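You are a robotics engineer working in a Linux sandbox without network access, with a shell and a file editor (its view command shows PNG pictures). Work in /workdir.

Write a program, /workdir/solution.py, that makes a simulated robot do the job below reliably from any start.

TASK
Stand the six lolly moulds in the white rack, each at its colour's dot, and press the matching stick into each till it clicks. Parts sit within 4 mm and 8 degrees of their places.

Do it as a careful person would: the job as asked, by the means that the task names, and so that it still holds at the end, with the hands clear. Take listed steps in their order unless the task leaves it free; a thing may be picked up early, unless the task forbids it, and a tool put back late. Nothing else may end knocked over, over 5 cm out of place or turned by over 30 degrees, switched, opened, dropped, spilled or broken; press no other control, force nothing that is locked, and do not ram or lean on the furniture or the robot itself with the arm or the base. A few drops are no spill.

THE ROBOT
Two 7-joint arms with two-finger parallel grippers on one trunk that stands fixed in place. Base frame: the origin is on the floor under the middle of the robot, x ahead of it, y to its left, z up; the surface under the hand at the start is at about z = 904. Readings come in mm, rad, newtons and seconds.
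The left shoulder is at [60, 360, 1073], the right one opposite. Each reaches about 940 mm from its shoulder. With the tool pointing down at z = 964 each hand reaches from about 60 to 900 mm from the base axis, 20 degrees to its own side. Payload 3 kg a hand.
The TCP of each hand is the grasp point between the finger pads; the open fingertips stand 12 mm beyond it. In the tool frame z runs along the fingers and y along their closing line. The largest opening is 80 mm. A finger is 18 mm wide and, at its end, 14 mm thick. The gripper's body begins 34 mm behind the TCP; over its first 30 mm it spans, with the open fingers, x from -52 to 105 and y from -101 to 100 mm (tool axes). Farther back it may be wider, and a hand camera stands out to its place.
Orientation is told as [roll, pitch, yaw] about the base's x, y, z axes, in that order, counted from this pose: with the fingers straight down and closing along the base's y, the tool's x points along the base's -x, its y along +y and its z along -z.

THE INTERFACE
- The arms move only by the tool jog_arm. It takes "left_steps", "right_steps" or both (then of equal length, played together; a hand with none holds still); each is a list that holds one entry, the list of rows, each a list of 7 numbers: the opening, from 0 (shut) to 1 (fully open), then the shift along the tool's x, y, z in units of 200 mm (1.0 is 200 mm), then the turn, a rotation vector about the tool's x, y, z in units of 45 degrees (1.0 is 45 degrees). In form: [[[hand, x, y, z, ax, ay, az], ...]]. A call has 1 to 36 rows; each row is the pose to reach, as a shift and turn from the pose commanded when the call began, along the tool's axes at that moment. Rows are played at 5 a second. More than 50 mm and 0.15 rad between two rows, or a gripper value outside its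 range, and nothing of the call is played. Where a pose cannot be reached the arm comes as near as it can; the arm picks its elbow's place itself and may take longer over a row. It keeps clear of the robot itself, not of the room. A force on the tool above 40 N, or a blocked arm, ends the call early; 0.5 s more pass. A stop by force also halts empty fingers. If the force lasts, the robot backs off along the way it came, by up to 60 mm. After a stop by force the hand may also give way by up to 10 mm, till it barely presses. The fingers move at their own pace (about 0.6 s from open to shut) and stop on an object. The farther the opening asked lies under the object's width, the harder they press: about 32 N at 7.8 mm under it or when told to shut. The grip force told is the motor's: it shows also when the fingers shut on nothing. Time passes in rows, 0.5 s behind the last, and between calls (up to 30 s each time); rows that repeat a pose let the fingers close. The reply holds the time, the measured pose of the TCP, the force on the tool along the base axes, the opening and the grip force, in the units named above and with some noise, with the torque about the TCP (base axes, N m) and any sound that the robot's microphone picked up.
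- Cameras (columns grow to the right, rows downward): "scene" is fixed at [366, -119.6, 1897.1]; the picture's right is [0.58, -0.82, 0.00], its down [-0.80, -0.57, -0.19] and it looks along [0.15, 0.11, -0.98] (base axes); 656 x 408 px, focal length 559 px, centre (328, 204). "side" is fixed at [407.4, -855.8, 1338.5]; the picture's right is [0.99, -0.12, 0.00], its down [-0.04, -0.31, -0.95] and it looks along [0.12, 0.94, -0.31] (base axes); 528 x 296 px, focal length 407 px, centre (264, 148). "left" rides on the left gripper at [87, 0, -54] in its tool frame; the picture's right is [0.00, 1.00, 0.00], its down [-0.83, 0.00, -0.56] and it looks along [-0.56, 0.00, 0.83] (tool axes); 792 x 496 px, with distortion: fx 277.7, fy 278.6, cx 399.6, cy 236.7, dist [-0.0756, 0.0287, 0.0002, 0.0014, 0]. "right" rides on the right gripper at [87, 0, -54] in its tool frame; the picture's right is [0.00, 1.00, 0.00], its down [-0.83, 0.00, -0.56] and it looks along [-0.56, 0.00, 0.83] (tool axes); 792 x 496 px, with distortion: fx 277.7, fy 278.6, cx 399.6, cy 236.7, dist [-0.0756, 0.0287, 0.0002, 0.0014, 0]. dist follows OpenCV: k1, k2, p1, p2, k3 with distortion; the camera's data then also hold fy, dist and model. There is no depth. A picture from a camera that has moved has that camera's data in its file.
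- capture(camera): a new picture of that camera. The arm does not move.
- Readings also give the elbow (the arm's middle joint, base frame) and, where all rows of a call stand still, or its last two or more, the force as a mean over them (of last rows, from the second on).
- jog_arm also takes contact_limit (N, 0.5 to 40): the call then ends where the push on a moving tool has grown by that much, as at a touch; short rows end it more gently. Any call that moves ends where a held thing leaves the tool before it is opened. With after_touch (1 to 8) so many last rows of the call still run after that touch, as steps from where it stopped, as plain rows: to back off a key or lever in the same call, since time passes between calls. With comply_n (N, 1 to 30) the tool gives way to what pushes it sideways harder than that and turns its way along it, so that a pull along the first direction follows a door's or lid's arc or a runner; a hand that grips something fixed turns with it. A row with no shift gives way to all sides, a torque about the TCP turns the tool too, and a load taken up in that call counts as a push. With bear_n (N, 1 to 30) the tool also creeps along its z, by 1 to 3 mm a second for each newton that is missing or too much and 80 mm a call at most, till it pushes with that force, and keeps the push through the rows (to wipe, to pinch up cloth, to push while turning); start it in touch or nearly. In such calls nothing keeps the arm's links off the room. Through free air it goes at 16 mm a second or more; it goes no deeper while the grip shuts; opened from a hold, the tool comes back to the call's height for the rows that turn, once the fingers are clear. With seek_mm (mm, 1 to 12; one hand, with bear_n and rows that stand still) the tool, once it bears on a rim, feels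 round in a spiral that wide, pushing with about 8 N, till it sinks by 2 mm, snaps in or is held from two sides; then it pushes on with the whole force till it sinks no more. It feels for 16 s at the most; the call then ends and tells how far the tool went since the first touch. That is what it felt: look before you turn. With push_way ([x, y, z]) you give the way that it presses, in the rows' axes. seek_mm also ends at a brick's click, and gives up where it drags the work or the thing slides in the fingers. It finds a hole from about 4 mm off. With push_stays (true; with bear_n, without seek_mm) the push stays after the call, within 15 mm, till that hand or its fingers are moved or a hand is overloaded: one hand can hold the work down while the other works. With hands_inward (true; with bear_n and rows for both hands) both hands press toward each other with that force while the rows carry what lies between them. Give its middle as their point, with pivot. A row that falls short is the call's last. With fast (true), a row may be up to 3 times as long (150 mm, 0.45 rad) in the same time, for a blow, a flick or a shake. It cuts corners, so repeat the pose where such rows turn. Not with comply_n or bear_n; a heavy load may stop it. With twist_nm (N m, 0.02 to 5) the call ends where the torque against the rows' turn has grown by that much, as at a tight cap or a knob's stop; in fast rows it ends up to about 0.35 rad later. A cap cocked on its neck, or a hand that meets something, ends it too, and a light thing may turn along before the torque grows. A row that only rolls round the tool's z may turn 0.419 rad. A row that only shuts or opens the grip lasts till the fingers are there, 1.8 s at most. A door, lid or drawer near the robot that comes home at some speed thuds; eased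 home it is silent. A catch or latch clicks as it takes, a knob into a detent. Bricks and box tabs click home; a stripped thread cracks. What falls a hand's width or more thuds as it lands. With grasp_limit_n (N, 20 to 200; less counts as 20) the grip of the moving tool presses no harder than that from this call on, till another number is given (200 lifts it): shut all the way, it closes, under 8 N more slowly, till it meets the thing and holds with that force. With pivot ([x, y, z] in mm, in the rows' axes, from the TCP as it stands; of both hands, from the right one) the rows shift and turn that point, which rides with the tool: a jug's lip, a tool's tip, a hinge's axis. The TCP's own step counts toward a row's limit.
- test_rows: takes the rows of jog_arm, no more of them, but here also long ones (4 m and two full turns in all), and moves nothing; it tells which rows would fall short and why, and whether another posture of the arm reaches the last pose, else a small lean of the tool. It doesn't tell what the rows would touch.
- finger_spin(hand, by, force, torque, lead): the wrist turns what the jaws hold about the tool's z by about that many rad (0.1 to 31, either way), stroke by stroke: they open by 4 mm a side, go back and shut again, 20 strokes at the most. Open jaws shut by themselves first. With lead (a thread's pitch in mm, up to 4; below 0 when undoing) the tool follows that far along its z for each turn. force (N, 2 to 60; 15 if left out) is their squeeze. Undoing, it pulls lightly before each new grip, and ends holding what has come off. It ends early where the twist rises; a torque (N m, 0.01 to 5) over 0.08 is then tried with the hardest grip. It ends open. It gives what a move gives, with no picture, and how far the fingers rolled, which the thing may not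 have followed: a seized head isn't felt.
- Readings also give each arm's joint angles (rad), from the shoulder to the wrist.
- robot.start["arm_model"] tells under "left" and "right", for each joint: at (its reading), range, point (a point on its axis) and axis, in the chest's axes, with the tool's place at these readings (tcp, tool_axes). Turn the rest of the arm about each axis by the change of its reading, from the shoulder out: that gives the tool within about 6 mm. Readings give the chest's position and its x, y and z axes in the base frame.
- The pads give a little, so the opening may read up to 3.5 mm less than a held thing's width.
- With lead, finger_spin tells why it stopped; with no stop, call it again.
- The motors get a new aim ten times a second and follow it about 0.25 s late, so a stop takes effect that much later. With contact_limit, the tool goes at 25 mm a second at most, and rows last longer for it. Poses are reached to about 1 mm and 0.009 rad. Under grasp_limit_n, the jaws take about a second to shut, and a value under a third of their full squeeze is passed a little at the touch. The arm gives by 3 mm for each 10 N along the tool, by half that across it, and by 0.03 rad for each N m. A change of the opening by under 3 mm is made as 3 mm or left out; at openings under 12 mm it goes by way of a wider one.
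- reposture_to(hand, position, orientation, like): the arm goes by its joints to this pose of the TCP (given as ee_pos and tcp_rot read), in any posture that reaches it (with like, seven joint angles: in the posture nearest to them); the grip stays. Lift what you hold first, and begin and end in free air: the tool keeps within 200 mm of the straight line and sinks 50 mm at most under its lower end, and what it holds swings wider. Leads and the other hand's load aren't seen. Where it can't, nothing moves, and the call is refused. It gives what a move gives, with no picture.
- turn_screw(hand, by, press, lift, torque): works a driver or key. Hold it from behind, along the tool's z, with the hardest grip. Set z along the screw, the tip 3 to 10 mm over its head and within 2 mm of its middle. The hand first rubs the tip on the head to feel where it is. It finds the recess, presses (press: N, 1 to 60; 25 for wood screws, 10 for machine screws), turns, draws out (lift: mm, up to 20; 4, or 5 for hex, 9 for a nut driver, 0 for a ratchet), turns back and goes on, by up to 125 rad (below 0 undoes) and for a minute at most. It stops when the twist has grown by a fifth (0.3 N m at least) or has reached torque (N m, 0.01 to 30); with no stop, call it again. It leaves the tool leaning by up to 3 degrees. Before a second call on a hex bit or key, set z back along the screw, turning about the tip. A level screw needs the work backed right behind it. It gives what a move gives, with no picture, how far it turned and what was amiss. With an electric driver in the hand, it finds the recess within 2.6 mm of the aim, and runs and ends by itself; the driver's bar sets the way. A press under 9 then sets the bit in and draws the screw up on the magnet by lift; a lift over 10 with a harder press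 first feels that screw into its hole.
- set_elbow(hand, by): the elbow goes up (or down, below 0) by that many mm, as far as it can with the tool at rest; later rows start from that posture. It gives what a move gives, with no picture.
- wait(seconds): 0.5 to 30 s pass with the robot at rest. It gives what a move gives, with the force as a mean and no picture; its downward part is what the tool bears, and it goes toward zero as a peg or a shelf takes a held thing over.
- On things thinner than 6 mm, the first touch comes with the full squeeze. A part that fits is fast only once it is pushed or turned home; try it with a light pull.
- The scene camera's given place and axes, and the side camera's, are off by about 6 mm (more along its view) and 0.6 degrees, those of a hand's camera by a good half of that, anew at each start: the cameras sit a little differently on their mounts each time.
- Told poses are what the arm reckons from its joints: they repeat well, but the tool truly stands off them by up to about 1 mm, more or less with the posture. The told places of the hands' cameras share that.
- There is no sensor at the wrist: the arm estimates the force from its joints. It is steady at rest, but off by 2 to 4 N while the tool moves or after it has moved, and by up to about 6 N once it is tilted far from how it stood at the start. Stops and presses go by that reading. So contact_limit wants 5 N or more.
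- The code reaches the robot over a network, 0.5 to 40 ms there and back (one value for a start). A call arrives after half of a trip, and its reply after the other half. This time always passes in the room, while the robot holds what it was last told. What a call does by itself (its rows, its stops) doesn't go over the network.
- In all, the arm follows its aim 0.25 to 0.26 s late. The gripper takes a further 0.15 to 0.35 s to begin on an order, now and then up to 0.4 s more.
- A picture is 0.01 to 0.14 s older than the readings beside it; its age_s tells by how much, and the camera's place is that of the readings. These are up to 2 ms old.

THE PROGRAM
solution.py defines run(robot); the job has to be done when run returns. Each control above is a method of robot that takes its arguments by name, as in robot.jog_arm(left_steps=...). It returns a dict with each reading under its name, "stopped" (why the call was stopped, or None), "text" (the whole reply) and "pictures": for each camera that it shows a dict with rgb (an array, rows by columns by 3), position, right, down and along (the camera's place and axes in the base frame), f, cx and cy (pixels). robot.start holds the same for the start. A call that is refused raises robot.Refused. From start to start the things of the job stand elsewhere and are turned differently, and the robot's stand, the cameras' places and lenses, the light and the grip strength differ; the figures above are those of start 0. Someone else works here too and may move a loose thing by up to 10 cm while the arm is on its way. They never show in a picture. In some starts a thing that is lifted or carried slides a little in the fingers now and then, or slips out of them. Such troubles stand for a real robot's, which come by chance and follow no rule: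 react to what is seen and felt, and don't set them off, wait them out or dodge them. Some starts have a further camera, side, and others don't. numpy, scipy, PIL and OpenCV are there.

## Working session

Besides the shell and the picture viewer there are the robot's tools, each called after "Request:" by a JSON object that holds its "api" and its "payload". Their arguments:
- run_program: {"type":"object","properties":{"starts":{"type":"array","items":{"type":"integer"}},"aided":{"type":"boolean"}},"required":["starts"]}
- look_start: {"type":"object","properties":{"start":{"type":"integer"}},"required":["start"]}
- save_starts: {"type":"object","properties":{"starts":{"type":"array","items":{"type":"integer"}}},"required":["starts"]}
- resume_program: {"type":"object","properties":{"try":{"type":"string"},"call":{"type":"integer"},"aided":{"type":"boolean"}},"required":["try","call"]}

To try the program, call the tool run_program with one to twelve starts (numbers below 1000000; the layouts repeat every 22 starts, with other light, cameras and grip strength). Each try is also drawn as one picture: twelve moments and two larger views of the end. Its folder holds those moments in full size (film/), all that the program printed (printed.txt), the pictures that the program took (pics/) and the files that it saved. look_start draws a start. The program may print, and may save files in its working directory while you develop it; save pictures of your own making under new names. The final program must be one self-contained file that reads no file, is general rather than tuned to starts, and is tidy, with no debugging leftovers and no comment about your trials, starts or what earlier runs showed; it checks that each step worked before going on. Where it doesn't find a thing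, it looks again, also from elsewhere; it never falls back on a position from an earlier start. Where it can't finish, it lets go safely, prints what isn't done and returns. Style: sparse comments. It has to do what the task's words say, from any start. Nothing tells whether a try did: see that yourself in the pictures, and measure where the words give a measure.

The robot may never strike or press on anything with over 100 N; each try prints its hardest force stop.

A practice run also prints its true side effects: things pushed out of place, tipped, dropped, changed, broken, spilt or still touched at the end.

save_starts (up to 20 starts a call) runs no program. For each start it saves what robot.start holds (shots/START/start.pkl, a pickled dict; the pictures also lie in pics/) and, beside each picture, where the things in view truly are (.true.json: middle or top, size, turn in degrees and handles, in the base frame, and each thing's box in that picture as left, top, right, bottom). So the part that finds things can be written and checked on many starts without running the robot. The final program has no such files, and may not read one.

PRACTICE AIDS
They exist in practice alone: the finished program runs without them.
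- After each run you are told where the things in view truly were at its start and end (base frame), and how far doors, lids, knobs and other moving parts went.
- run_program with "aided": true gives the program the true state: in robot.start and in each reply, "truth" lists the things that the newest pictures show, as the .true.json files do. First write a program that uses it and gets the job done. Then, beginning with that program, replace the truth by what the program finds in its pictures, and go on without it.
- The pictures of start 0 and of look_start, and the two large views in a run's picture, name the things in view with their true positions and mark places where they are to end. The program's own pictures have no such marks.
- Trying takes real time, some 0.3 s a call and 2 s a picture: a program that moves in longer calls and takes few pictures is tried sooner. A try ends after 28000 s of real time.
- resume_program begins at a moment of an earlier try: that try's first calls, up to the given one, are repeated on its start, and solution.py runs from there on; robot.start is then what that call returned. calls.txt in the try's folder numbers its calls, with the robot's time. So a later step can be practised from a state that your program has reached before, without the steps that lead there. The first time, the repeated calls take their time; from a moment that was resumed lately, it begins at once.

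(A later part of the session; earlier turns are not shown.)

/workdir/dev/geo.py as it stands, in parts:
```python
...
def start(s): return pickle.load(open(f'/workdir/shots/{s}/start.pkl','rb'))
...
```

```bash
cd /workdir; cat dev/base0.py dev/geo.py dev/cal0.py; cat solution.py | tail -80
```

```text
import numpy as np, pickle, time
from scipy.spatial.transform import Rotation as Rot
R0=np.diag([-1.,1,-1])
def rpy2R(r): return Rot.from_euler('xyz',r).as_matrix()@R0
def ori(yaw=0,pitch=0,roll=0): return rpy2R(np.radians([roll,pitch,yaw]))
class B:
    def __init__(s,robot):
        s.r=robot; s.last=robot.start; s.op={'left':1.,'right':1.}; s.shots=[]
    def pose(s,h): return np.array(s.last[h+'_ee_pos']), rpy2R(s.last[h+'_tcp_rot'])
    def move(s,h,p,R=None,op=None,step=40,hold=1,**kw):
        p0,R0_=s.pose(h)
        if R is None: R=R0_
        if op is not None: s.op[h]=op
        d=R0_.T@(np.array(p,float)-p0); w=Rot.from_matrix(R0_.T@R).as_rotvec()
        n=int(max(1,np.ceil(np.linalg.norm(d)/step),np.ceil(np.linalg.norm(w)/.13)))
        rows=[[s.op[h],*(d*k/n/200),*(w*k/n/(np.pi/4))] for k in range(1,n+1)]
        rows+=[rows[-1]]*hold
        t=time.time()
        s.last=s.r.jog_arm(**{h+'_steps':[[list(map(float,r)) for r in rows]]},**kw)
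        q,Q=s.pose(h)
        print('move',h,np.round(p,1),'err',np.round(q-p,1),np.round(Rot.from_matrix(Q@R.T).as_rotvec(),3),s.last['stopped'],list(s.last.get('pictures',{})),round(time.time()-t,2),s.last['time'])
        return s.last
    def snap(s,c):
        t=time.time()
        r=s.r.capture(camera=c)
        s.shots.append((c,{k:v for k,v in r.items() if k!='pictures'},dict(r['pictures'][c])))
        print('snap',c,round(time.time()-t,2),r.get('time'))
        return r
    def save(s): pickle.dump(s.shots,open('shots.pkl','wb'))
def unit(v): v=np.array(v,float); return v/np.linalg.norm(v)
def zx(z,x):
    z=unit(z); y=unit(np.cross(z,x)); return np.c_[np.cross(y,z),y,z]
def look(b,h,cam,target,up):
    a=unit(np.array(target,float)-cam); r=unit(np.cross(a,up)); d=np.cross(a,r)
    Rc=np.c_[r,d,a]; M=np.array([[0,1,0],[-.828,0,-.561],[-.561,0,.828]]).T
    R=Rc@M.T; R=Rot.from_matrix(R).as_matrix()
    b.move(h,np.array(cam)-R@[87,0,-54],R); b.snap(h)
def show(b,h,tag,name=None):
    r=b.last
    print(tag,r[h+'_ee_pos'],r[h+'_wrist_force'],r[h+'_finger_gap'],r[h+'_finger_force'],[l for l in r['text'].split('\n') if not l.startswith(('left_','right_','chest','time','right joints','left joints','stops so'))],[ (t['centre'],t['yaw'],t['tilt']) for t in r.get('truth',[]) if t['name']==name],{k:v for k,v in r.items() if 'sound' in k or 'hear' in k})
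import numpy as np, cv2, pickle, json
from scipy.spatial.transform import Rotation as Rot
from scipy.optimize import least_squares
BOARD={0:(600,-45),1:(650,-95),2:(600,-45),3:(650,5),4:(650,5),5:(700,-145),6:(600,-95),7:(650,-95),8:(600,-95),9:(650,5),10:(650,-95),11:(650,-95),12:(600,-145),13:(650,5),14:(600,-95),15:(650,-145),16:(650,5),17:(650,5),18:(650,-95),19:(700,-95),20:(650,-45),21:(600,-45)}
class Cam:
    def __init__(s,p,corr=np.zeros(6)):
        s.pic=p
        R=np.array([p['right'],p['down'],p['along']],float).T
        u,_,vt=np.linalg.svd(R); s.R0=u@vt; s.p0=np.array(p['position'],float)
        s.f=np.array([p['f'],p.get('fy',p['f'])]); s.c=np.array([p['cx'],p['cy']]); s.d=np.array(p.get('dist',np.zeros(5)),float)
        s.set(corr)
    def set(s,c):
        s.R=s.R0@Rot.from_rotvec(c[3:]).as_matrix(); s.p=s.p0+s.R0@c[:3]; return s
    def dis(s,n):
        x,y=n[...,0],n[...,1]; k1,k2,p1,p2,k3=s.d; r=x*x+y*y; g=1+r*(k1+r*(k2+r*k3))
        return np.stack([x*g+2*p1*x*y+p2*(r+2*x*x),y*g+p1*(r+2*y*y)+2*p2*x*y],-1)
    def proj(s,P):
        q=(np.asarray(P,float)-s.p)@s.R
        return s.dis(q[...,:2]/q[...,2:])*s.f+s.c
    def ray(s,uv):
        m=(np.asarray(uv,float)-s.c)/s.f; n=m.copy()
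        for _ in range(20): n=n+m-s.dis(n)
        d=np.concatenate([n,np.ones(n.shape[:-1]+(1,))],-1)@s.R.T
        return d/np.linalg.norm(d,axis=-1,keepdims=True)
    def onz(s,uv,z):
        d=s.ray(uv); return s.p+d*((z-s.p[2])/d[...,2])[...,None]
def tri(os,ds):
    A=sum(np.eye(3)-np.outer(d,d) for d in ds); b=sum((np.eye(3)-np.outer(d,d))@o for o,d in zip(os,ds))
    x=np.linalg.solve(A,b); return x,[round(float(np.linalg.norm(np.cross(x-o,d))),1) for o,d in zip(os,ds)]
def start(s): return pickle.load(open(f'/workdir/shots/{s}/start.pkl','rb'))
def tri_starts(obs):
    os=[];ds=[]
    for o in obs:
        s,u,v=o[:3]; c=Cam(start(s)['pictures'][o[3] if len(o)>3 else 'scene']); os.append(c.p-[*BOARD[s%22],0]); ds.append(c.ray([u,v]))
    x,r=tri(os,ds); return np.round(x),r
R0=np.diag([-1.,1,-1])
def tool(r,h): return np.array(r[h+'_ee_pos']),Rot.from_euler('xyz',r[h+'_tcp_rot']).as_matrix()@R0
def plane(cam,o,a,b,ar,br,k,g=10):
    A,B=np.meshgrid(np.arange(*ar,1/k),np.arange(*br,1/k))
    uv=cam.proj(o+A[...,None]*a+B[...,None]*b).astype(np.float32)
    im=cv2.remap(cam.pic['rgb'],uv[...,0],uv[...,1],cv2.INTER_CUBIC)[...,::-1].copy(); ov=im.copy()
    for x in range(-(-ar[0]//g)*g,ar[1],g):
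        X=int((x-ar[0])*k); cv2.line(ov,(X,0),(X,im.shape[0]),(255,255,0),1)
    for y in range(-(-br[0]//g)*g,br[1],g):
        Y=int((y-br[0])*k); cv2.line(ov,(0,Y),(im.shape[1],Y),(255,255,0),1)
    im=cv2.addWeighted(im,.75,ov,.25,0); st=g if g*k>=35 else 2*g
    for x in range(-(-ar[0]//st)*st,ar[1],st): cv2.putText(im,str(x),(int((x-ar[0])*k)-10,12),0,.4,(0,0,255),1)
    for y in range(-(-br[0]//st)*st,br[1],st): cv2.putText(im,str(y),(0,int((y-br[0])*k)+4),0,.4,(0,0,255),1)
    return im
def tile(ims,nc):
    h=max(i.shape[0] for i in ims); w=max(i.shape[1] for i in ims)
    W=np.zeros((h*((len(ims)+nc-1)//nc),w*nc,3),np.uint8)
    for i,c in enumerate(ims): W[i//nc*h:i//nc*h+c.shape[0],i%nc*w:i%nc*w+c.shape[1]]=c
    return W
import sys; sys.path.insert(0,'/workdir/dev')
from geo import *
def rect(cam,z,x0,x1,y0,y1,k=4):
    X,Y=np.meshgrid(np.arange(x0,x1,1/k),np.arange(y0,y1,1/k),indexing='ij')
    uv=cam.proj(np.stack([X,Y,np.full_like(X,z)],-1)).astype(np.float32)
    return cv2.remap(cam.pic['rgb'],uv[...,0],uv[...,1],cv2.INTER_CUBIC),X,Y
def calib(pics,bx,by,fixed=False,verbose=True):
    x=np.array([0,0,0,0,0,0,bx-19,by,966,0.])
    cams=[Cam(p) for p in pics]
    for it in range(2):
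        obs=[]
        for i,cam in enumerate(cams):
            cam.set(x[:6])
            for k in range(6):
                c0=np.array([x[6],x[7]+54*(k-2.5)])
                if ((np.r_[c0,966]-cam.p)@cam.R)[2]<20: continue
                im,X,Y=rect(cam,x[8],c0[0]-11,c0[0]+11,c0[1]-14,c0[1]+14)
                mn=im.min(2).astype(float)
                n,lab,st,cen=cv2.connectedComponentsWithStats((mn<(np.percentile(mn,15)+np.percentile(mn,85))/2).astype(np.uint8))
                l=lab[44,56]
                if l and 155<st[l,4]/16<200 and max(st[l,2:4])<66:
                    obs.append((i,k,cam.proj([X[lab==l].mean(),Y[lab==l].mean(),x[8]])))
        def res(x):
            for c in cams: c.set(x[:6])
            r=[cams[i].proj([x[6]-np.sin(x[9])*54*(k-2.5),x[7]+54*(k-2.5),x[8]])-uv for i,k,uv in obs]
            return np.r_[np.ravel(r),x[:3]/3*.3,x[3:6]/.006*.3,(x[6:]-[bx-19,by,966,0])*(3 if fixed else 0)]
        x=least_squares(res,x,x_scale=[1,1,1,.003,.003,.003,1,1,1,.003]).x
    r=res(x)[:-10].reshape(-1,2)
    if verbose:
        print(np.round(x,4).tolist())
        for i in range(len(cams)): print(i,np.round([r[j] for j,ob in enumerate(obs) if ob[0]==i],1).tolist())
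    return x
if __name__=='__main__':
    sh=pickle.load(open('runs/004_start13/shots.pkl','rb'))
    pics=[p for c,r,p in sh[:10]]
    x=calib(pics,650,5); np.save('/tmp/corr4.npy',x)
    sh3=pickle.load(open('runs/003_start13/shots.pkl','rb'))
    x=calib(pics+[p for c,r,p in sh3 if c=='right'],650,5,verbose=False); print(np.round(x,4).tolist())
    x=calib(pics,650,5,True,False); print(np.round(x,4).tolist())
import numpy as np, pickle, time
from scipy.spatial.transform import Rotation as Rot
R0=np.diag([-1.,1,-1])
def rpy2R(r): return Rot.from_euler('xyz',r).as_matrix()@R0
def ori(yaw=0,pitch=0,roll=0): return rpy2R(np.radians([roll,pitch,yaw]))
class B:
    def __init__(s,robot):
        s.r=robot; s.last=robot.start; s.op={'left':1.,'right':1.}; s.shots=[]
    def pose(s,h): return np.array(s.last[h+'_ee_pos']), rpy2R(s.last[h+'_tcp_rot'])
    def move(s,h,p,R=None,op=None,step=40,hold=1,**kw):
        p0,R0_=s.pose(h)
        if R is None: R=R0_
        if op is not None: s.op[h]=op
        d=R0_.T@(np.array(p,float)-p0); w=Rot.from_matrix(R0_.T@R).as_rotvec()
        n=int(max(1,np.ceil(np.linalg.norm(d)/step),np.ceil(np.linalg.norm(w)/.13)))
        rows=[[s.op[h],*(d*k/n/200),*(w*k/n/(np.pi/4))] for k in range(1,n+1)]
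        rows+=[rows[-1]]*hold
        t=time.time()
        s.last=s.r.jog_arm(**{h+'_steps':[[list(map(float,r)) for r in rows]]},**kw)
        q,Q=s.pose(h)
        print('move',h,np.round(p,1),'err',np.round(q-p,1),np.round(Rot.from_matrix(Q@R.T).as_rotvec(),3),s.last['stopped'],list(s.last.get('pictures',{})),round(time.time()-t,2),s.last['time'])
        return s.last
    def snap(s,c):
        t=time.time()
        r=s.r.capture(camera=c)
        s.shots.append((c,{k:v for k,v in r.items() if k!='pictures'},dict(r['pictures'][c])))
        print('snap',c,round(time.time()-t,2),r.get('time'))
        return r
    def save(s): pickle.dump(s.shots,open('shots.pkl','wb'))
def unit(v): v=np.array(v,float); return v/np.linalg.norm(v)
def zx(z,x):
    z=unit(z); y=unit(np.cross(z,x)); return np.c_[np.cross(y,z),y,z]
def look(b,h,cam,target,up):
    a=unit(np.array(target,float)-cam); r=unit(np.cross(a,up)); d=np.cross(a,r)
    Rc=np.c_[r,d,a]; M=np.array([[0,1,0],[-.828,0,-.561],[-.561,0,.828]]).T
    R=Rc@M.T; R=Rot.from_matrix(R).as_matrix()
    b.move(h,np.array(cam)-R@[87,0,-54],R); b.snap(h)
def show(b,h,tag,name=None):
    r=b.last
    print(tag,r[h+'_ee_pos'],r[h+'_wrist_force'],r[h+'_finger_gap'],r[h+'_finger_force'],[l for l in r['text'].split('\n') if not l.startswith(('left_','right_','chest','time','right joints','left joints','stops so'))],[ (t['centre'],t['yaw'],t['tilt']) for t in r.get('truth',[]) if t['name']==name],{k:v for k,v in r.items() if 'sound' in k or 'hear' in k})
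def run(robot):
    b=B(robot); log=[]
    def rec(h,tag): log.append((h,tag,{k:v for k,v in b.last.items() if k not in('pictures','truth','text')}))
    b.move('left',[300,450,1200],ori()); b.move('right',[350,-300,1200],ori())
    rng=np.random.default_rng(1)
    for h,s,n in (('right',-1,22),('left',1,8)):
        rec(h,'init')
        for k in range(n):
            p=[rng.uniform(280,480),s*rng.uniform(-100,250),rng.uniform(1080,1200)]
            if h=='left': p[1]=rng.uniform(-100,100)
            a=rng.uniform(0,6.28); t=rng.uniform(0,1.0); yaw=rng.uniform(-1.5,1.5)
            R=Rot.from_rotvec(t*np.array([np.cos(a),np.sin(a),0])).as_matrix()@ori(np.degrees(yaw))
            b.move(h,p,R,step=48,hold=0); rec(h,'jog')
            if k%7==6:
                b.move(h,p,R,hold=5); rec(h,'still')
        b.move(h,[400,s*100,1150],ori()); rec(h,'jog')
        if h=='right':
            q=np.array(b.last[h+'_joint angles'])
            for like,p,o in ((q+[.6,0,-.6,0,0,0,0],[400,-100,1150],[0,0,0]),(None,)*3,(q,[450,0,1100],[0,0,1.5]),(q+[0,0,0,0,0,0,1.5],[400,-200,1150],[0,.3,-1.5])):
                if like is None:
                    b.move(h,[400,-100,1150],ori(),hold=5); rec(h,'still'); b.move(h,[400,-100,1100]); rec(h,'jog'); b.move(h,[400,-100,1150]); rec(h,'jog'); continue
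                t0=time.time()
                try: b.last=robot.reposture_to(hand=h,position=p,orientation=o,like=like.tolist()); rec(h,'rep')
                except robot.Refused as e: print('refused',e)
                print('rep',np.round(like,2),b.last[h+'_joint angles'],b.last[h+'_ee_pos'],b.last[h+'_tcp_rot'],b.last['time'],time.time()-t0,b.last['stopped'],b.last['text'][-150:])
        b.move(h,[300,s*450,1200],ori()); rec(h,'jog')
    pickle.dump((robot.start['arm_model'],log),open('log.pkl','wb'))
```

View /workdir/start0/pics/000_scene.png

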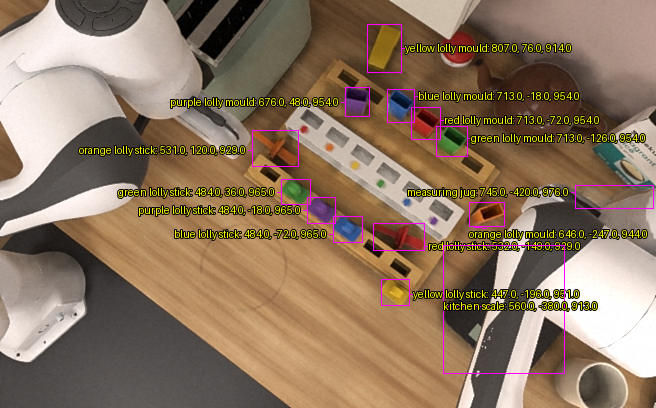

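```bash
cd /workdir; python3 - <<'E'
import json,glob
for s in range(22):
    T={}
    for f in sorted(glob.glob(f'shots/{s}/pics/*.true.json')):
        d=json.load(open(f))
        d=d if isinstance(d,list) else d.get('things',d)
        for t in d: T[t['name']]=t
    if s==0: print(list(T)); print(T['red mould'] if 'red mould' in T else list(T.values())[0])
    import sys; sys.path.insert(0,'dev')
    from geo import BOARD
    bx,by=BOARD[s]
    print(s,BOARD[s])
    for kind in ('mould','stick'):
        out=[]
        for n,t in T.items():
            if kind in n and 'holder' not in n and 'rack' not in n:
                c=t['centre']; out.append(f"{n[:3]}({c[0]-bx:.0f},{c[1]-by:.0f},{c[2]:.0f} y{t['yaw']:.0f} t{t['tilt']:.0f})")
        print('   ',kind,' '.join(out))
E
python3 -c "import numba" ; which gcc g++ cc; python3 -V; python3 -c "import numpy,scipy,cv2; print(numpy.__version__,scipy.__version__,cv2.__version__)"
```

```text
['red lolly mould', 'orange lolly mould', 'yellow lolly mould', 'green lolly mould', 'blue lolly mould', 'purple lolly mould', 'red lolly stick', 'orange lolly stick', 'yellow lolly stick', 'green lolly stick', 'blue lolly stick', 'purple lolly stick', 'toaster lever', 'measuring jug', 'toaster browning dial', 'kitchen scale']
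{'name': 'red lolly mould', 'centre': [713.0, -72.0, 954.0], 'size': [39.0, 23.0, 80.0], 'yaw': -90.0, 'tilt': 0, 'foot_top_z': [914.0, 994.0], 'box': [352, 179, 368, 212]}
0 (600, -45)
    mould red(113,-27,954 y-90 t0) ora(46,-202,944 y146 t0) yel(207,121,914 y103 t88) gre(113,-81,954 y-90 t0) blu(113,27,954 y-90 t0) pur(76,93,954 y-66 t0)
    stick red(-68,-104,929 y15 t102) ora(-69,165,929 y1 t102) yel(-153,-151,951 y-90 t1) gre(-116,81,965 y-90 t0) blu(-116,-27,965 y-90 t0) pur(-116,27,965 y-90 t0)
1 (650, -95)
    mould red(113,-27,954 y-90 t0) ora(120,-241,914 y-1 t88) yel(180,209,914 y-42 t88) gre(113,-81,954 y-90 t0) blu(113,27,954 y-90 t0) pur(73,94,954 y-79 t0)
    stick red(-116,-81,965 y-90 t0) ora(-112,216,927 y-159 t111) yel(-116,-135,965 y-90 t0) gre(-116,81,965 y-90 t0) blu(-116,-27,965 y-90 t0) pur(-116,27,965 y-90 t0)
2 (600, -45)
    mould red(113,-27,954 y-90 t0) ora(113,-135,954 y-90 t0) yel(113,135,954 y-90 t0) gre(113,-81,954 y-90 t0) blu(113,27,954 y-90 t0) pur(113,81,954 y-90 t0)
    stick red(-75,-81,929 y-174 t102) ora(-78,168,929 y-123 t102) yel(-159,-151,951 y-165 t1) gre(-72,82,929 y176 t102) blu(-116,-27,965 y-90 t0) pur(-116,27,965 y-90 t0)
3 (650, 5)
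    mould red(113,-27,954 y-90 t0) ora(61,-212,944 y-10 t0) yel(113,135,954 y-90 t0) gre(113,-81,954 y-90 t0) blu(113,27,954 y-90 t0) pur(113,81,954 y-90 t0)
    stick red(-116,-81,965 y-90 t0) ora(-241,264,919 y132 t102) yel(-116,-135,965 y-90 t0) gre(-116,81,965 y-90 t0) blu(-116,-27,965 y-90 t0) pur(-116,27,965 y-90 t0)
4 (650, 5)
    mould red(113,-27,954 y-90 t0) ora(92,-252,914 y-155 t88) yel(222,142,914 y108 t88) gre(113,-81,954 y-90 t0) blu(68,21,954 y76 t0) pur(76,80,954 y-113 t0)
    stick red(-67,-96,929 y-15 t102) ora(-259,208,919 y114 t102) yel(-155,-188,951 y22 t1) gre(-116,81,965 y-90 t0) blu(-116,-27,965 y-90 t0) pur(-116,27,965 y-90 t0)
5 (700, -145)
    mould red(113,-27,954 y-90 t0) ora(141,-242,922 y-86 t88) yel(178,223,914 y150 t88) gre(113,-81,954 y-90 t0) blu(113,27,954 y-90 t0) pur(207,85,922 y177 t88)
    stick red(-68,-88,929 y179 t102) ora(-183,217,919 y128 t102) yel(-116,-135,965 y-90 t0) gre(-116,81,965 y-90 t0) blu(-116,-27,965 y-90 t0) pur(-116,27,965 y-90 t0)
6 (600, -95)
    mould red(113,-27,954 y-90 t0) ora(118,-218,944 y178 t0) yel(113,135,954 y-90 t0) gre(113,-81,954 y-90 t0) blu(113,27,954 y-90 t0) pur(113,81,954 y-90 t0)
    stick red(-116,-81,965 y-90 t0) ora(-70,123,929 y-151 t102) yel(-179,-228,919 y-26 t102) gre(-71,56,929 y-167 t102) blu(-116,-27,965 y-90 t0) pur(-116,27,965 y-90 t0)
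7 (650, -95)
    mould red(113,-27,954 y-90 t0) ora(113,-135,954 y-90 t0) yel(77,206,948 y-50 t26) gre(113,-81,954 y-90 t0) blu(113,27,954 y-90 t0) pur(113,81,954 y-90 t0)
    stick red(-297,-93,919 y-92 t102) ora(-75,164,929 y-6 t102) yel(-87,-202,919 y-37 t102) gre(-69,78,929 y-8 t102) blu(-116,-27,965 y-90 t0) pur(-116,27,965 y-90 t0)
8 (600, -95)
    mould red(71,-21,954 y85 t0) ora(79,-135,954 y-105 t0) yel(68,137,954 y-92 t0) gre(113,-81,954 y-90 t0) blu(113,27,954 y-90 t0) pur(113,81,954 y-90 t0)
    stick red(-116,-81,965 y-90 t0) ora(-90,203,919 y-150 t102) yel(-159,-167,951 y-178 t1) gre(-116,81,965 y-90 t0) blu(-116,-27,965 y-90 t0) pur(-116,27,965 y-90 t0)
9 (650, 5)
    mould red(113,-27,954 y-90 t0) ora(119,-235,914 y-161 t88) yel(113,135,954 y-90 t0) gre(74,-81,954 y89 t0) blu(113,27,954 y-90 t0) pur(113,81,954 y-90 t0)
    stick red(-64,-123,929 y-13 t102) ora(-79,184,929 y54 t102) yel(-206,-137,919 y-81 t102) gre(-278,140,927 y129 t111) blu(-116,-27,965 y-90 t0) pur(-116,27,965 y-90 t0)
10 (650, -95)
    mould red(113,-27,954 y-90 t0) ora(113,-135,954 y-90 t0) yel(74,200,944 y177 t0) gre(113,-81,954 y-90 t0) blu(113,27,954 y-90 t0) pur(113,81,954 y-90 t0)
    stick red(-116,-81,965 y-90 t0) ora(-122,211,919 y108 t102) yel(-109,-223,924 y179 t79) gre(-300,2,919 y6 t102) blu(-116,-27,965 y-90 t0) pur(-116,27,965 y-90 t0)
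11 (650, -95)
    mould red(113,-27,954 y-90 t0) ora(113,-135,954 y-90 t0) yel(186,152,914 y-92 t88) gre(113,-81,954 y-90 t0) blu(113,27,954 y-90 t0) pur(197,75,914 y103 t88)
    stick red(-116,-81,965 y-90 t0) ora(-217,92,919 y17 t102) yel(-116,-135,965 y-90 t0) gre(-116,81,965 y-90 t0) blu(-116,-27,965 y-90 t0) pur(-116,27,965 y-90 t0)
12 (600, -145)
    mould red(113,-27,954 y-90 t0) ora(129,-239,922 y94 t88) yel(113,135,954 y-90 t0) gre(68,-119,954 y-90 t0) blu(113,27,954 y-90 t0) pur(113,81,954 y-90 t0)
    stick red(-116,-81,965 y-90 t0) ora(-136,245,927 y141 t111) yel(-106,-217,927 y-93 t81) gre(-116,81,965 y-90 t0) blu(-116,-27,965 y-90 t0) pur(-116,27,965 y-90 t0)
13 (650, 5)
    mould red(113,-27,954 y-90 t0) ora(113,-135,954 y-90 t0) yel(108,210,947 y38 t21) gre(113,-81,954 y-90 t0) blu(113,27,954 y-90 t0) pur(113,81,954 y-90 t0)
    stick red(-116,-81,965 y-90 t0) ora(-116,135,965 y-90 t0) yel(-116,-135,965 y-90 t0) gre(-116,81,965 y-90 t0) blu(-116,-27,965 y-90 t0) pur(-116,27,965 y-90 t0)
14 (600, -95)
    mould red(113,-27,954 y-90 t0) ora(113,-135,954 y-90 t0) yel(113,135,954 y-90 t0) gre(69,-102,954 y-77 t0) blu(113,27,954 y-90 t0) pur(113,81,954 y-90 t0)
    stick red(-116,-81,965 y-90 t0) ora(-116,135,965 y-90 t0) yel(-109,-197,951 y97 t1) gre(-73,75,929 y-175 t102) blu(-116,-27,965 y-90 t0) pur(-116,27,965 y-90 t0)
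15 (650, -145)
    mould red(113,-27,954 y-90 t0) ora(113,-135,954 y-90 t0) yel(151,199,944 y85 t0) gre(113,-81,954 y-90 t0) blu(113,27,954 y-90 t0) pur(113,81,954 y-90 t0)
    stick red(-116,-81,965 y-90 t0) ora(-68,111,929 y166 t102) yel(-110,-217,924 y178 t80) gre(-116,81,965 y-90 t0) blu(-116,-27,965 y-90 t0) pur(-116,27,965 y-90 t0)
16 (650, 5)
    mould red(113,-27,954 y-90 t0) ora(113,-135,954 y-90 t0) yel(109,208,947 y90 t28) gre(113,-81,954 y-90 t0) blu(113,27,954 y-90 t0) pur(209,86,914 y-87 t88)
    stick red(-77,-79,929 y13 t102) ora(-227,223,919 y59 t102) yel(-73,-211,923 y-163 t82) gre(-116,81,965 y-90 t0) blu(-69,2,929 y13 t102) pur(-116,27,965 y-90 t0)
17 (650, 5)
    mould red(113,-27,954 y-90 t0) ora(121,-212,944 y148 t0) yel(183,173,914 y98 t88) gre(113,-81,954 y-90 t0) blu(113,27,954 y-90 t0) pur(69,42,954 y-92 t0)
    stick red(-116,-81,965 y-90 t0) ora(-23,216,919 y71 t102) yel(-156,-182,951 y-106 t1) gre(-271,207,919 y85 t102) blu(-116,-27,965 y-90 t0) pur(-116,27,965 y-90 t0)
18 (650, -95)
    mould red(113,-27,954 y-90 t0) ora(23,-198,944 y-179 t0) yel(113,135,954 y-90 t0) gre(113,-81,954 y-90 t0) blu(113,27,954 y-90 t0) pur(113,81,954 y-90 t0)
    stick red(-70,-79,929 y-162 t102) ora(-129,196,951 y-141 t1) yel(-116,-135,965 y-90 t0) gre(-116,81,965 y-90 t0) blu(-116,-27,965 y-90 t0) pur(-116,27,965 y-90 t0)
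19 (700, -95)
    mould red(73,-11,954 y77 t0) ora(116,-245,914 y-159 t88) yel(121,213,943 y-7 t27) gre(113,-81,954 y-90 t0) blu(113,27,954 y-90 t0) pur(113,81,954 y-90 t0)
    stick red(-116,-81,965 y-90 t0) ora(-105,198,951 y-52 t1) yel(-90,-207,924 y-90 t106) gre(-71,102,929 y173 t102) blu(-116,-27,965 y-90 t0) pur(-116,27,965 y-90 t0)
20 (650, -45)
    mould red(113,-27,954 y-90 t0) ora(124,-245,914 y169 t88) yel(113,135,954 y-90 t0) gre(79,-115,954 y-83 t0) blu(113,27,954 y-90 t0) pur(113,81,954 y-90 t0)
    stick red(-116,-81,965 y-90 t0) ora(-150,140,951 y87 t1) yel(-190,-301,927 y70 t111) gre(-116,81,965 y-90 t0) blu(-311,29,919 y48 t102) pur(-64,1,929 y-12 t102)
21 (600, -45)
    mould red(113,-27,954 y-90 t0) ora(99,-246,914 y-175 t88) yel(154,96,944 y-108 t0) gre(113,-81,954 y-90 t0) blu(113,27,954 y-90 t0) pur(113,81,954 y-90 t0)
    stick red(-116,-81,965 y-90 t0) ora(-221,305,927 y-42 t111) yel(-328,-175,927 y-156 t111) gre(-116,81,965 y-90 t0) blu(-116,-27,965 y-90 t0) pur(-116,27,965 y-90 t0)
Python 3.13.15
2.3.5 1.16.1 4.12.0Traceback (most recent call last):
  File "<string>", line 1, in <module>
    import numba
ModuleNotFoundError: No module named 'numba'
which: no gcc in (/usr/local/sbin:/usr/local/bin:/usr/sbin:/usr/bin:/sbin:/bin)
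which: no g++ in (/usr/local/sbin:/usr/local/bin:/usr/sbin:/usr/bin:/sbin:/bin)
which: no cc in (/usr/local/sbin:/usr/local/bin:/usr/sbin:/usr/bin:/sbin:/bin)
```

```bash
cd /workdir; python3 - <<'E'
import pickle,numpy as np,pprint
s=pickle.load(open('shots/0/start.pkl','rb'))
print([k for k in s])
for h in ('left','right'):
    m=s['arm_model'][h]
    print({k:(v if k!='joints' else '...') for k,v in m.items()})
    for j in m['joints']: print(j)
for i in range(26):
    s=pickle.load(open(f'shots/{i}/start.pkl','rb'))
    print(i,s['left_ee_pos'],s['right_ee_pos'],s['chest position'],list(s['pictures']),np.round(s['pictures']['scene']['position']))
E
```

```text
['stopped', 'text', 'time', 'left_ee_pos', 'left_tcp_rot', 'left_wrist_force', 'left_torque', 'left_finger_gap', 'left_finger_force', 'left_joint angles', 'left_elbow', 'right_ee_pos', 'right_tcp_rot', 'right_wrist_force', 'right_torque', 'right_finger_gap', 'right_finger_force', 'right_joint angles', 'right_elbow', 'chest position', 'chest axes', 'pictures', 'arm_model']
{'at': [0.28763, -0.39532, 0.1302, 2.15217, 0.05201, 1.38178, 0.39933], 'range': [[-2.86234, 2.86234], [-1.72788, 1.72788], [-2.86234, 2.86234], [0.10472, 3.03687], [-2.86234, 2.86234], [-0.57596, 3.12414], [-3.64774, 2.07694]], 'point': [[60.0, 360.0, 0.0], [60.0, 360.0, 0.0], [-56.7, 394.5, 291.6], [12.6, 362.8, 323.1], [372.9, 206.7, 332.0], [372.9, 206.7, 332.0], [454.0, 172.5, 225.0]], 'axis': [[0.0, 0.0, -1.0], [0.2836, 0.9589, 0.0], [0.3693, -0.1092, -0.9229], [0.3961, 0.9168, 0.05], [-0.9054, 0.381, 0.1876], [0.3877, 0.9218, -0.001], [0.0002, 0.001, 1.0]], 'slides': [False, False, False, False, False, False, False], 'tcp': [454.0, 172.4, 125.0], 'tool_axes': [[-1.0, -0.0013, 0.0002], [-0.0013, 1.0, -0.001], [-0.0002, -0.001, -1.0]]}Traceback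 (most recent call last):
  File "<stdin>", line 7, in <module>
KeyError: 'joints'
```

```bash
cd /workdir; ls runs/005_start10 runs/005_start10/pics; cat dev/mont.py dev/mc.py; python3 dev/mont.py v/a.png 2 $(ls runs/005_start10/pics/*right.png runs/005_start10/pics/*left.png | sed -n '3,6p')
```

```text
runs/005_start10:
calls.txt
film
film.png
pics
printed.txt
shots.pkl
solution.py

runs/005_start10/pics:
000_left.json
000_left.png
000_right.json
000_right.png
000_scene.json
000_scene.png
000_side.json
000_side.png
003_right.json
003_right.png
006_right.json
006_right.png
008_right.json
008_right.png
010_right.json
010_right.png
013_right.json
013_right.png
015_right.json
015_right.png
028_right.json
028_right.png
038_right.json
038_right.png
040_right.json
040_right.png
043_right.json
043_right.png
045_right.json
045_right.png
047_right.json
047_right.png
051_right.json
051_right.png
055_right.json
055_right.png
057_right.json
057_right.png
059_right.json
059_right.png
062_right.json
062_right.png
064_right.json
064_right.png
069_right.json
069_right.png
072_right.json
072_right.png
076_right.json
076_right.png
078_right.json
078_right.png
079_left.json
079_left.png
082_right.json
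082_right.png
import sys
from PIL import Image
out=sys.argv[1]; nc=int(sys.argv[2]); fs=sys.argv[3:]
ims=[Image.open(f) for f in fs]
w=max(i.width for i in ims); h=max(i.height for i in ims)
W=Image.new('RGB',(w*nc,h*((len(ims)+nc-1)//nc)))
for k,i in enumerate(ims): W.paste(i,((k%nc)*w,(k//nc)*h))
W.save(out)
import sys,cv2,numpy as np
# mc.py out ncols x0 y0 x1 y1 scale files...
out=sys.argv[1]; nc=int(sys.argv[2]); x0,y0,x1,y1=map(int,sys.argv[3:7]); k=float(sys.argv[7]); fs=sys.argv[8:]
ims=[]
for f in fs:
    c=cv2.resize(cv2.imread(f)[y0:y1,x0:x1],None,fx=k,fy=k,interpolation=cv2.INTER_CUBIC if k>1 else cv2.INTER_AREA)
    cv2.putText(c,f.split('/')[-1][:-4],(3,14),0,.5,(255,255,255),2); cv2.putText(c,f.split('/')[-1][:-4],(3,14),0,.5,(0,0,0),1); ims.append(c)
h=max(i.shape[0] for i in ims); w=max(i.shape[1] for i in ims)
W=np.zeros((h*((len(ims)+nc-1)//nc),w*nc,3),np.uint8)
for i,c in enumerate(ims): W[i//nc*h:i//nc*h+c.shape[0],i%nc*w:i%nc*w+c.shape[1]]=c
cv2.imwrite(out,W)
```

View /workdir/v/a.png

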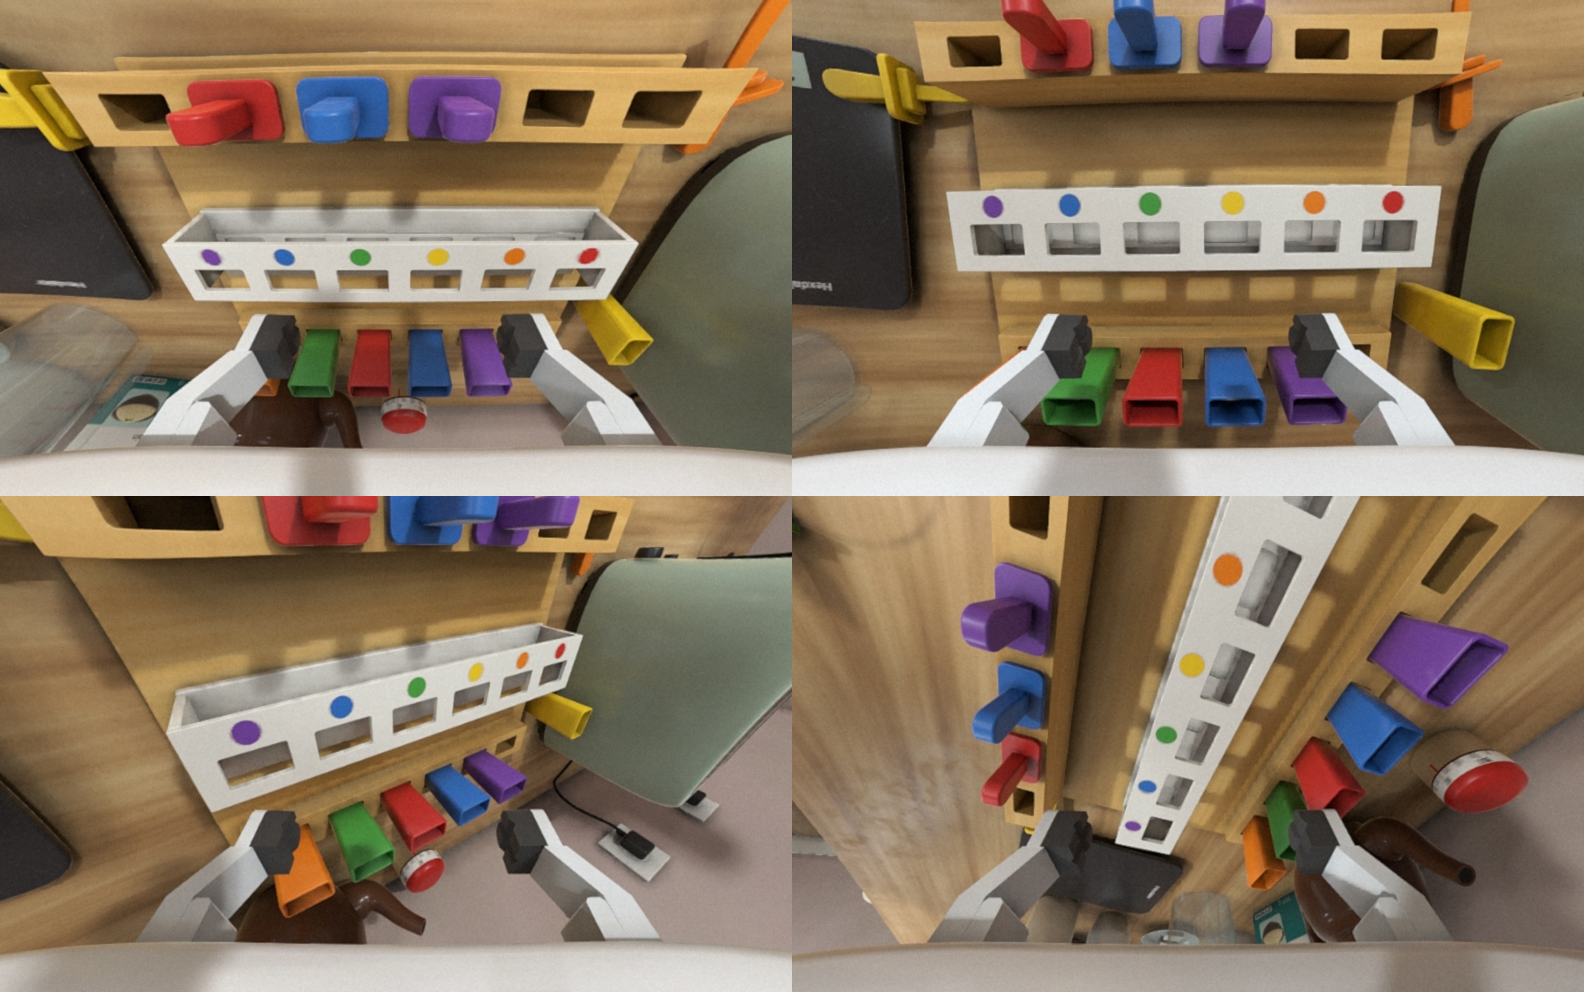

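```bash
cd /workdir; python3 - <<'E'
import pickle,numpy as np,pprint
for i in range(26):
    s=pickle.load(open(f'shots/{i}/start.pkl','rb'))
    print(i,s['left_ee_pos'],s['right_ee_pos'],s['chest position'],list(s['pictures']),np.round(s['pictures']['scene']['position']))
m=s['arm_model']['right']; print(m)
E
```

```text
0 [454.0, 172.3, 1197.8] [609.6, -340.8, 1182.7] [-0.1, -0.0, 1073.0] ['scene', 'right', 'left', 'side'] [ 366. -120. 1897.]
1 [545.9, 174.9, 1249.4] [520.0, -390.0, 1259.2] [0.0, 0.0, 1073.0] ['scene', 'right', 'left', 'side'] [ 426. -124. 1910.]
2 [464.2, 141.4, 1264.2] [553.2, -337.9, 1219.0] [0.1, -0.1, 1073.1] ['scene', 'right', 'left', 'side'] [ 248. -114. 1810.]
3 [524.7, 260.4, 1175.5] [574.0, -220.9, 1266.9] [-0.2, -0.1, 1073.0] ['scene', 'right', 'left', 'side'] [ 279.   67. 1861.]
4 [519.5, 214.9, 1256.5] [454.4, -252.1, 1266.2] [0.0, 0.1, 1072.9] ['scene', 'right', 'left', 'side'] [ 402.  -62. 1926.]
5 [475.3, 100.5, 1255.5] [577.4, -349.5, 1213.3] [0.1, 0.1, 1073.1] ['scene', 'right', 'left', 'side'] [ 355.   -2. 1854.]
6 [526.0, 162.2, 1264.6] [458.1, -364.9, 1199.9] [0.0, 0.0, 1073.0] ['scene', 'right', 'left', 'side'] [ 476.   86. 1871.]
7 [582.2, 69.8, 1236.6] [593.1, -350.9, 1265.3] [0.0, 0.0, 1072.9] ['scene', 'right', 'left', 'side'] [ 581. -210. 1864.]
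8 [476.0, 92.7, 1179.9] [479.5, -278.2, 1264.4] [0.0, 0.0, 1073.1] ['scene', 'right', 'left', 'side'] [ 305.  -15. 1830.]
9 [521.5, 210.3, 1222.7] [624.1, -276.7, 1240.7] [0.1, 0.0, 1073.0] ['scene', 'right', 'left', 'side'] [ 464.   82. 1944.]
10 [578.9, 136.3, 1204.4] [523.7, -302.1, 1202.8] [0.2, 0.1, 1073.1] ['scene', 'right', 'left', 'side'] [ 463.  -29. 1863.]
11 [478.6, 79.9, 1172.8] [490.0, -300.1, 1175.2] [0.1, -0.1, 1073.0] ['scene', 'right', 'left', 'side'] [ 513. -227. 1894.]
12 [559.2, 30.1, 1234.2] [446.3, -444.2, 1256.6] [0.2, -0.1, 1073.1] ['scene', 'right', 'left', 'side'] [ 457. -285. 1938.]
13 [454.9, 169.1, 1253.8] [589.8, -320.6, 1180.1] [-0.0, -0.0, 1073.0] ['scene', 'right', 'left', 'side'] [ 422. -111. 1918.]
14 [417.1, 579.3, 1167.0] [452.0, -347.8, 1220.6] [0.0, -0.0, 1073.0] ['scene', 'right', 'left', 'side'] [ 234.  205. 1991.]
15 [555.0, 74.3, 1270.9] [506.4, -454.6, 1230.0] [-0.1, 0.1, 1072.9] ['scene', 'right', 'left', 'side'] [ 471.  -90. 1910.]
16 [523.5, 226.2, 1227.1] [500.5, -264.8, 1200.4] [0.0, -0.0, 1073.0] ['scene', 'right', 'left', 'side'] [ 304.  -49. 1869.]
17 [532.6, 243.8, 1239.4] [529.3, -180.5, 1203.6] [0.0, -0.0, 1073.1] ['scene', 'right', 'left', 'side'] [ 244.   42. 1853.]
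18 [596.4, 175.6, 1183.5] [526.5, -298.8, 1225.6] [0.0, -0.1, 1073.0] ['scene', 'right', 'left', 'side'] [ 707. -298. 1805.]
19 [469.1, 123.9, 1259.5] [551.2, -398.7, 1200.0] [-0.1, -0.0, 1072.9] ['scene', 'right', 'left', 'side'] [ 722. -411. 1884.]
20 [503.1, 193.6, 1228.3] [516.5, -314.1, 1173.8] [-0.1, -0.1, 1073.0] ['scene', 'right', 'left', 'side'] [ 392.   72. 1898.]
21 [470.8, 117.3, 1219.7] [617.2, -300.4, 1224.2] [-0.0, 0.1, 1072.8] ['scene', 'right', 'left', 'side'] [  81. -227. 2229.]
22 [453.9, 171.5, 1165.3] [623.5, -290.1, 1189.6] [0.1, -0.1, 1073.1] ['scene', 'right', 'left', 'side'] [ 343.  -13. 1883.]
23 [520.3, 123.2, 1182.1] [463.8, -339.4, 1192.9] [-0.1, 0.0, 1072.9] ['scene', 'right', 'left', 'side'] [ 519. -333. 1892.]
24 [462.7, 146.7, 1205.8] [498.6, -239.8, 1188.5] [-0.1, -0.1, 1073.1] ['scene', 'right', 'left', 'side'] [ 202.  -43. 2158.]
25 [624.1, 232.6, 1216.3] [565.9, -303.5, 1256.1] [-0.1, 0.0, 1073.0] ['scene', 'right', 'left', 'side'] [ 539.  156. 1919.]
{'at': [0.07435, -0.15149, 0.03351, 1.76662, 0.00524, 1.52612, 0.10664], 'range': [[-2.86234, 2.86234], [-1.72788, 1.72788], [-2.86234, 2.86234], [0.10472, 3.03687], [-2.86234, 2.86234], [-0.57596, 3.12414], [-3.64774, 2.07694]], 'point': [[60.0, -360.0, 0.0], [60.0, -360.0, 0.0], [12.5, -363.5, 312.4], [93.5, -354.7, 324.8], [478.6, -312.9, 390.2], [478.6, -312.9, 390.2], [566.1, -303.5, 283.2]], 'axis': [[0.0, 0.0, 1.0], [-0.0742, 0.9972, 0.0], [-0.1504, -0.0112, 0.9886], [-0.1072, 0.9942, -0.005], [0.9933, 0.1069, -0.0445], [-0.107, 0.9943, 0.0002], [0.0002, 0.0002, -1.0]], 'slides': [False, False, False, False, False, False, False], 'tcp': [566.1, -303.4, 183.2], 'tool_axes': [[-1.0, -0.0006, -0.0002], [-0.0006, 1.0, 0.0002], [0.0002, 0.0002, -1.0]]}
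```

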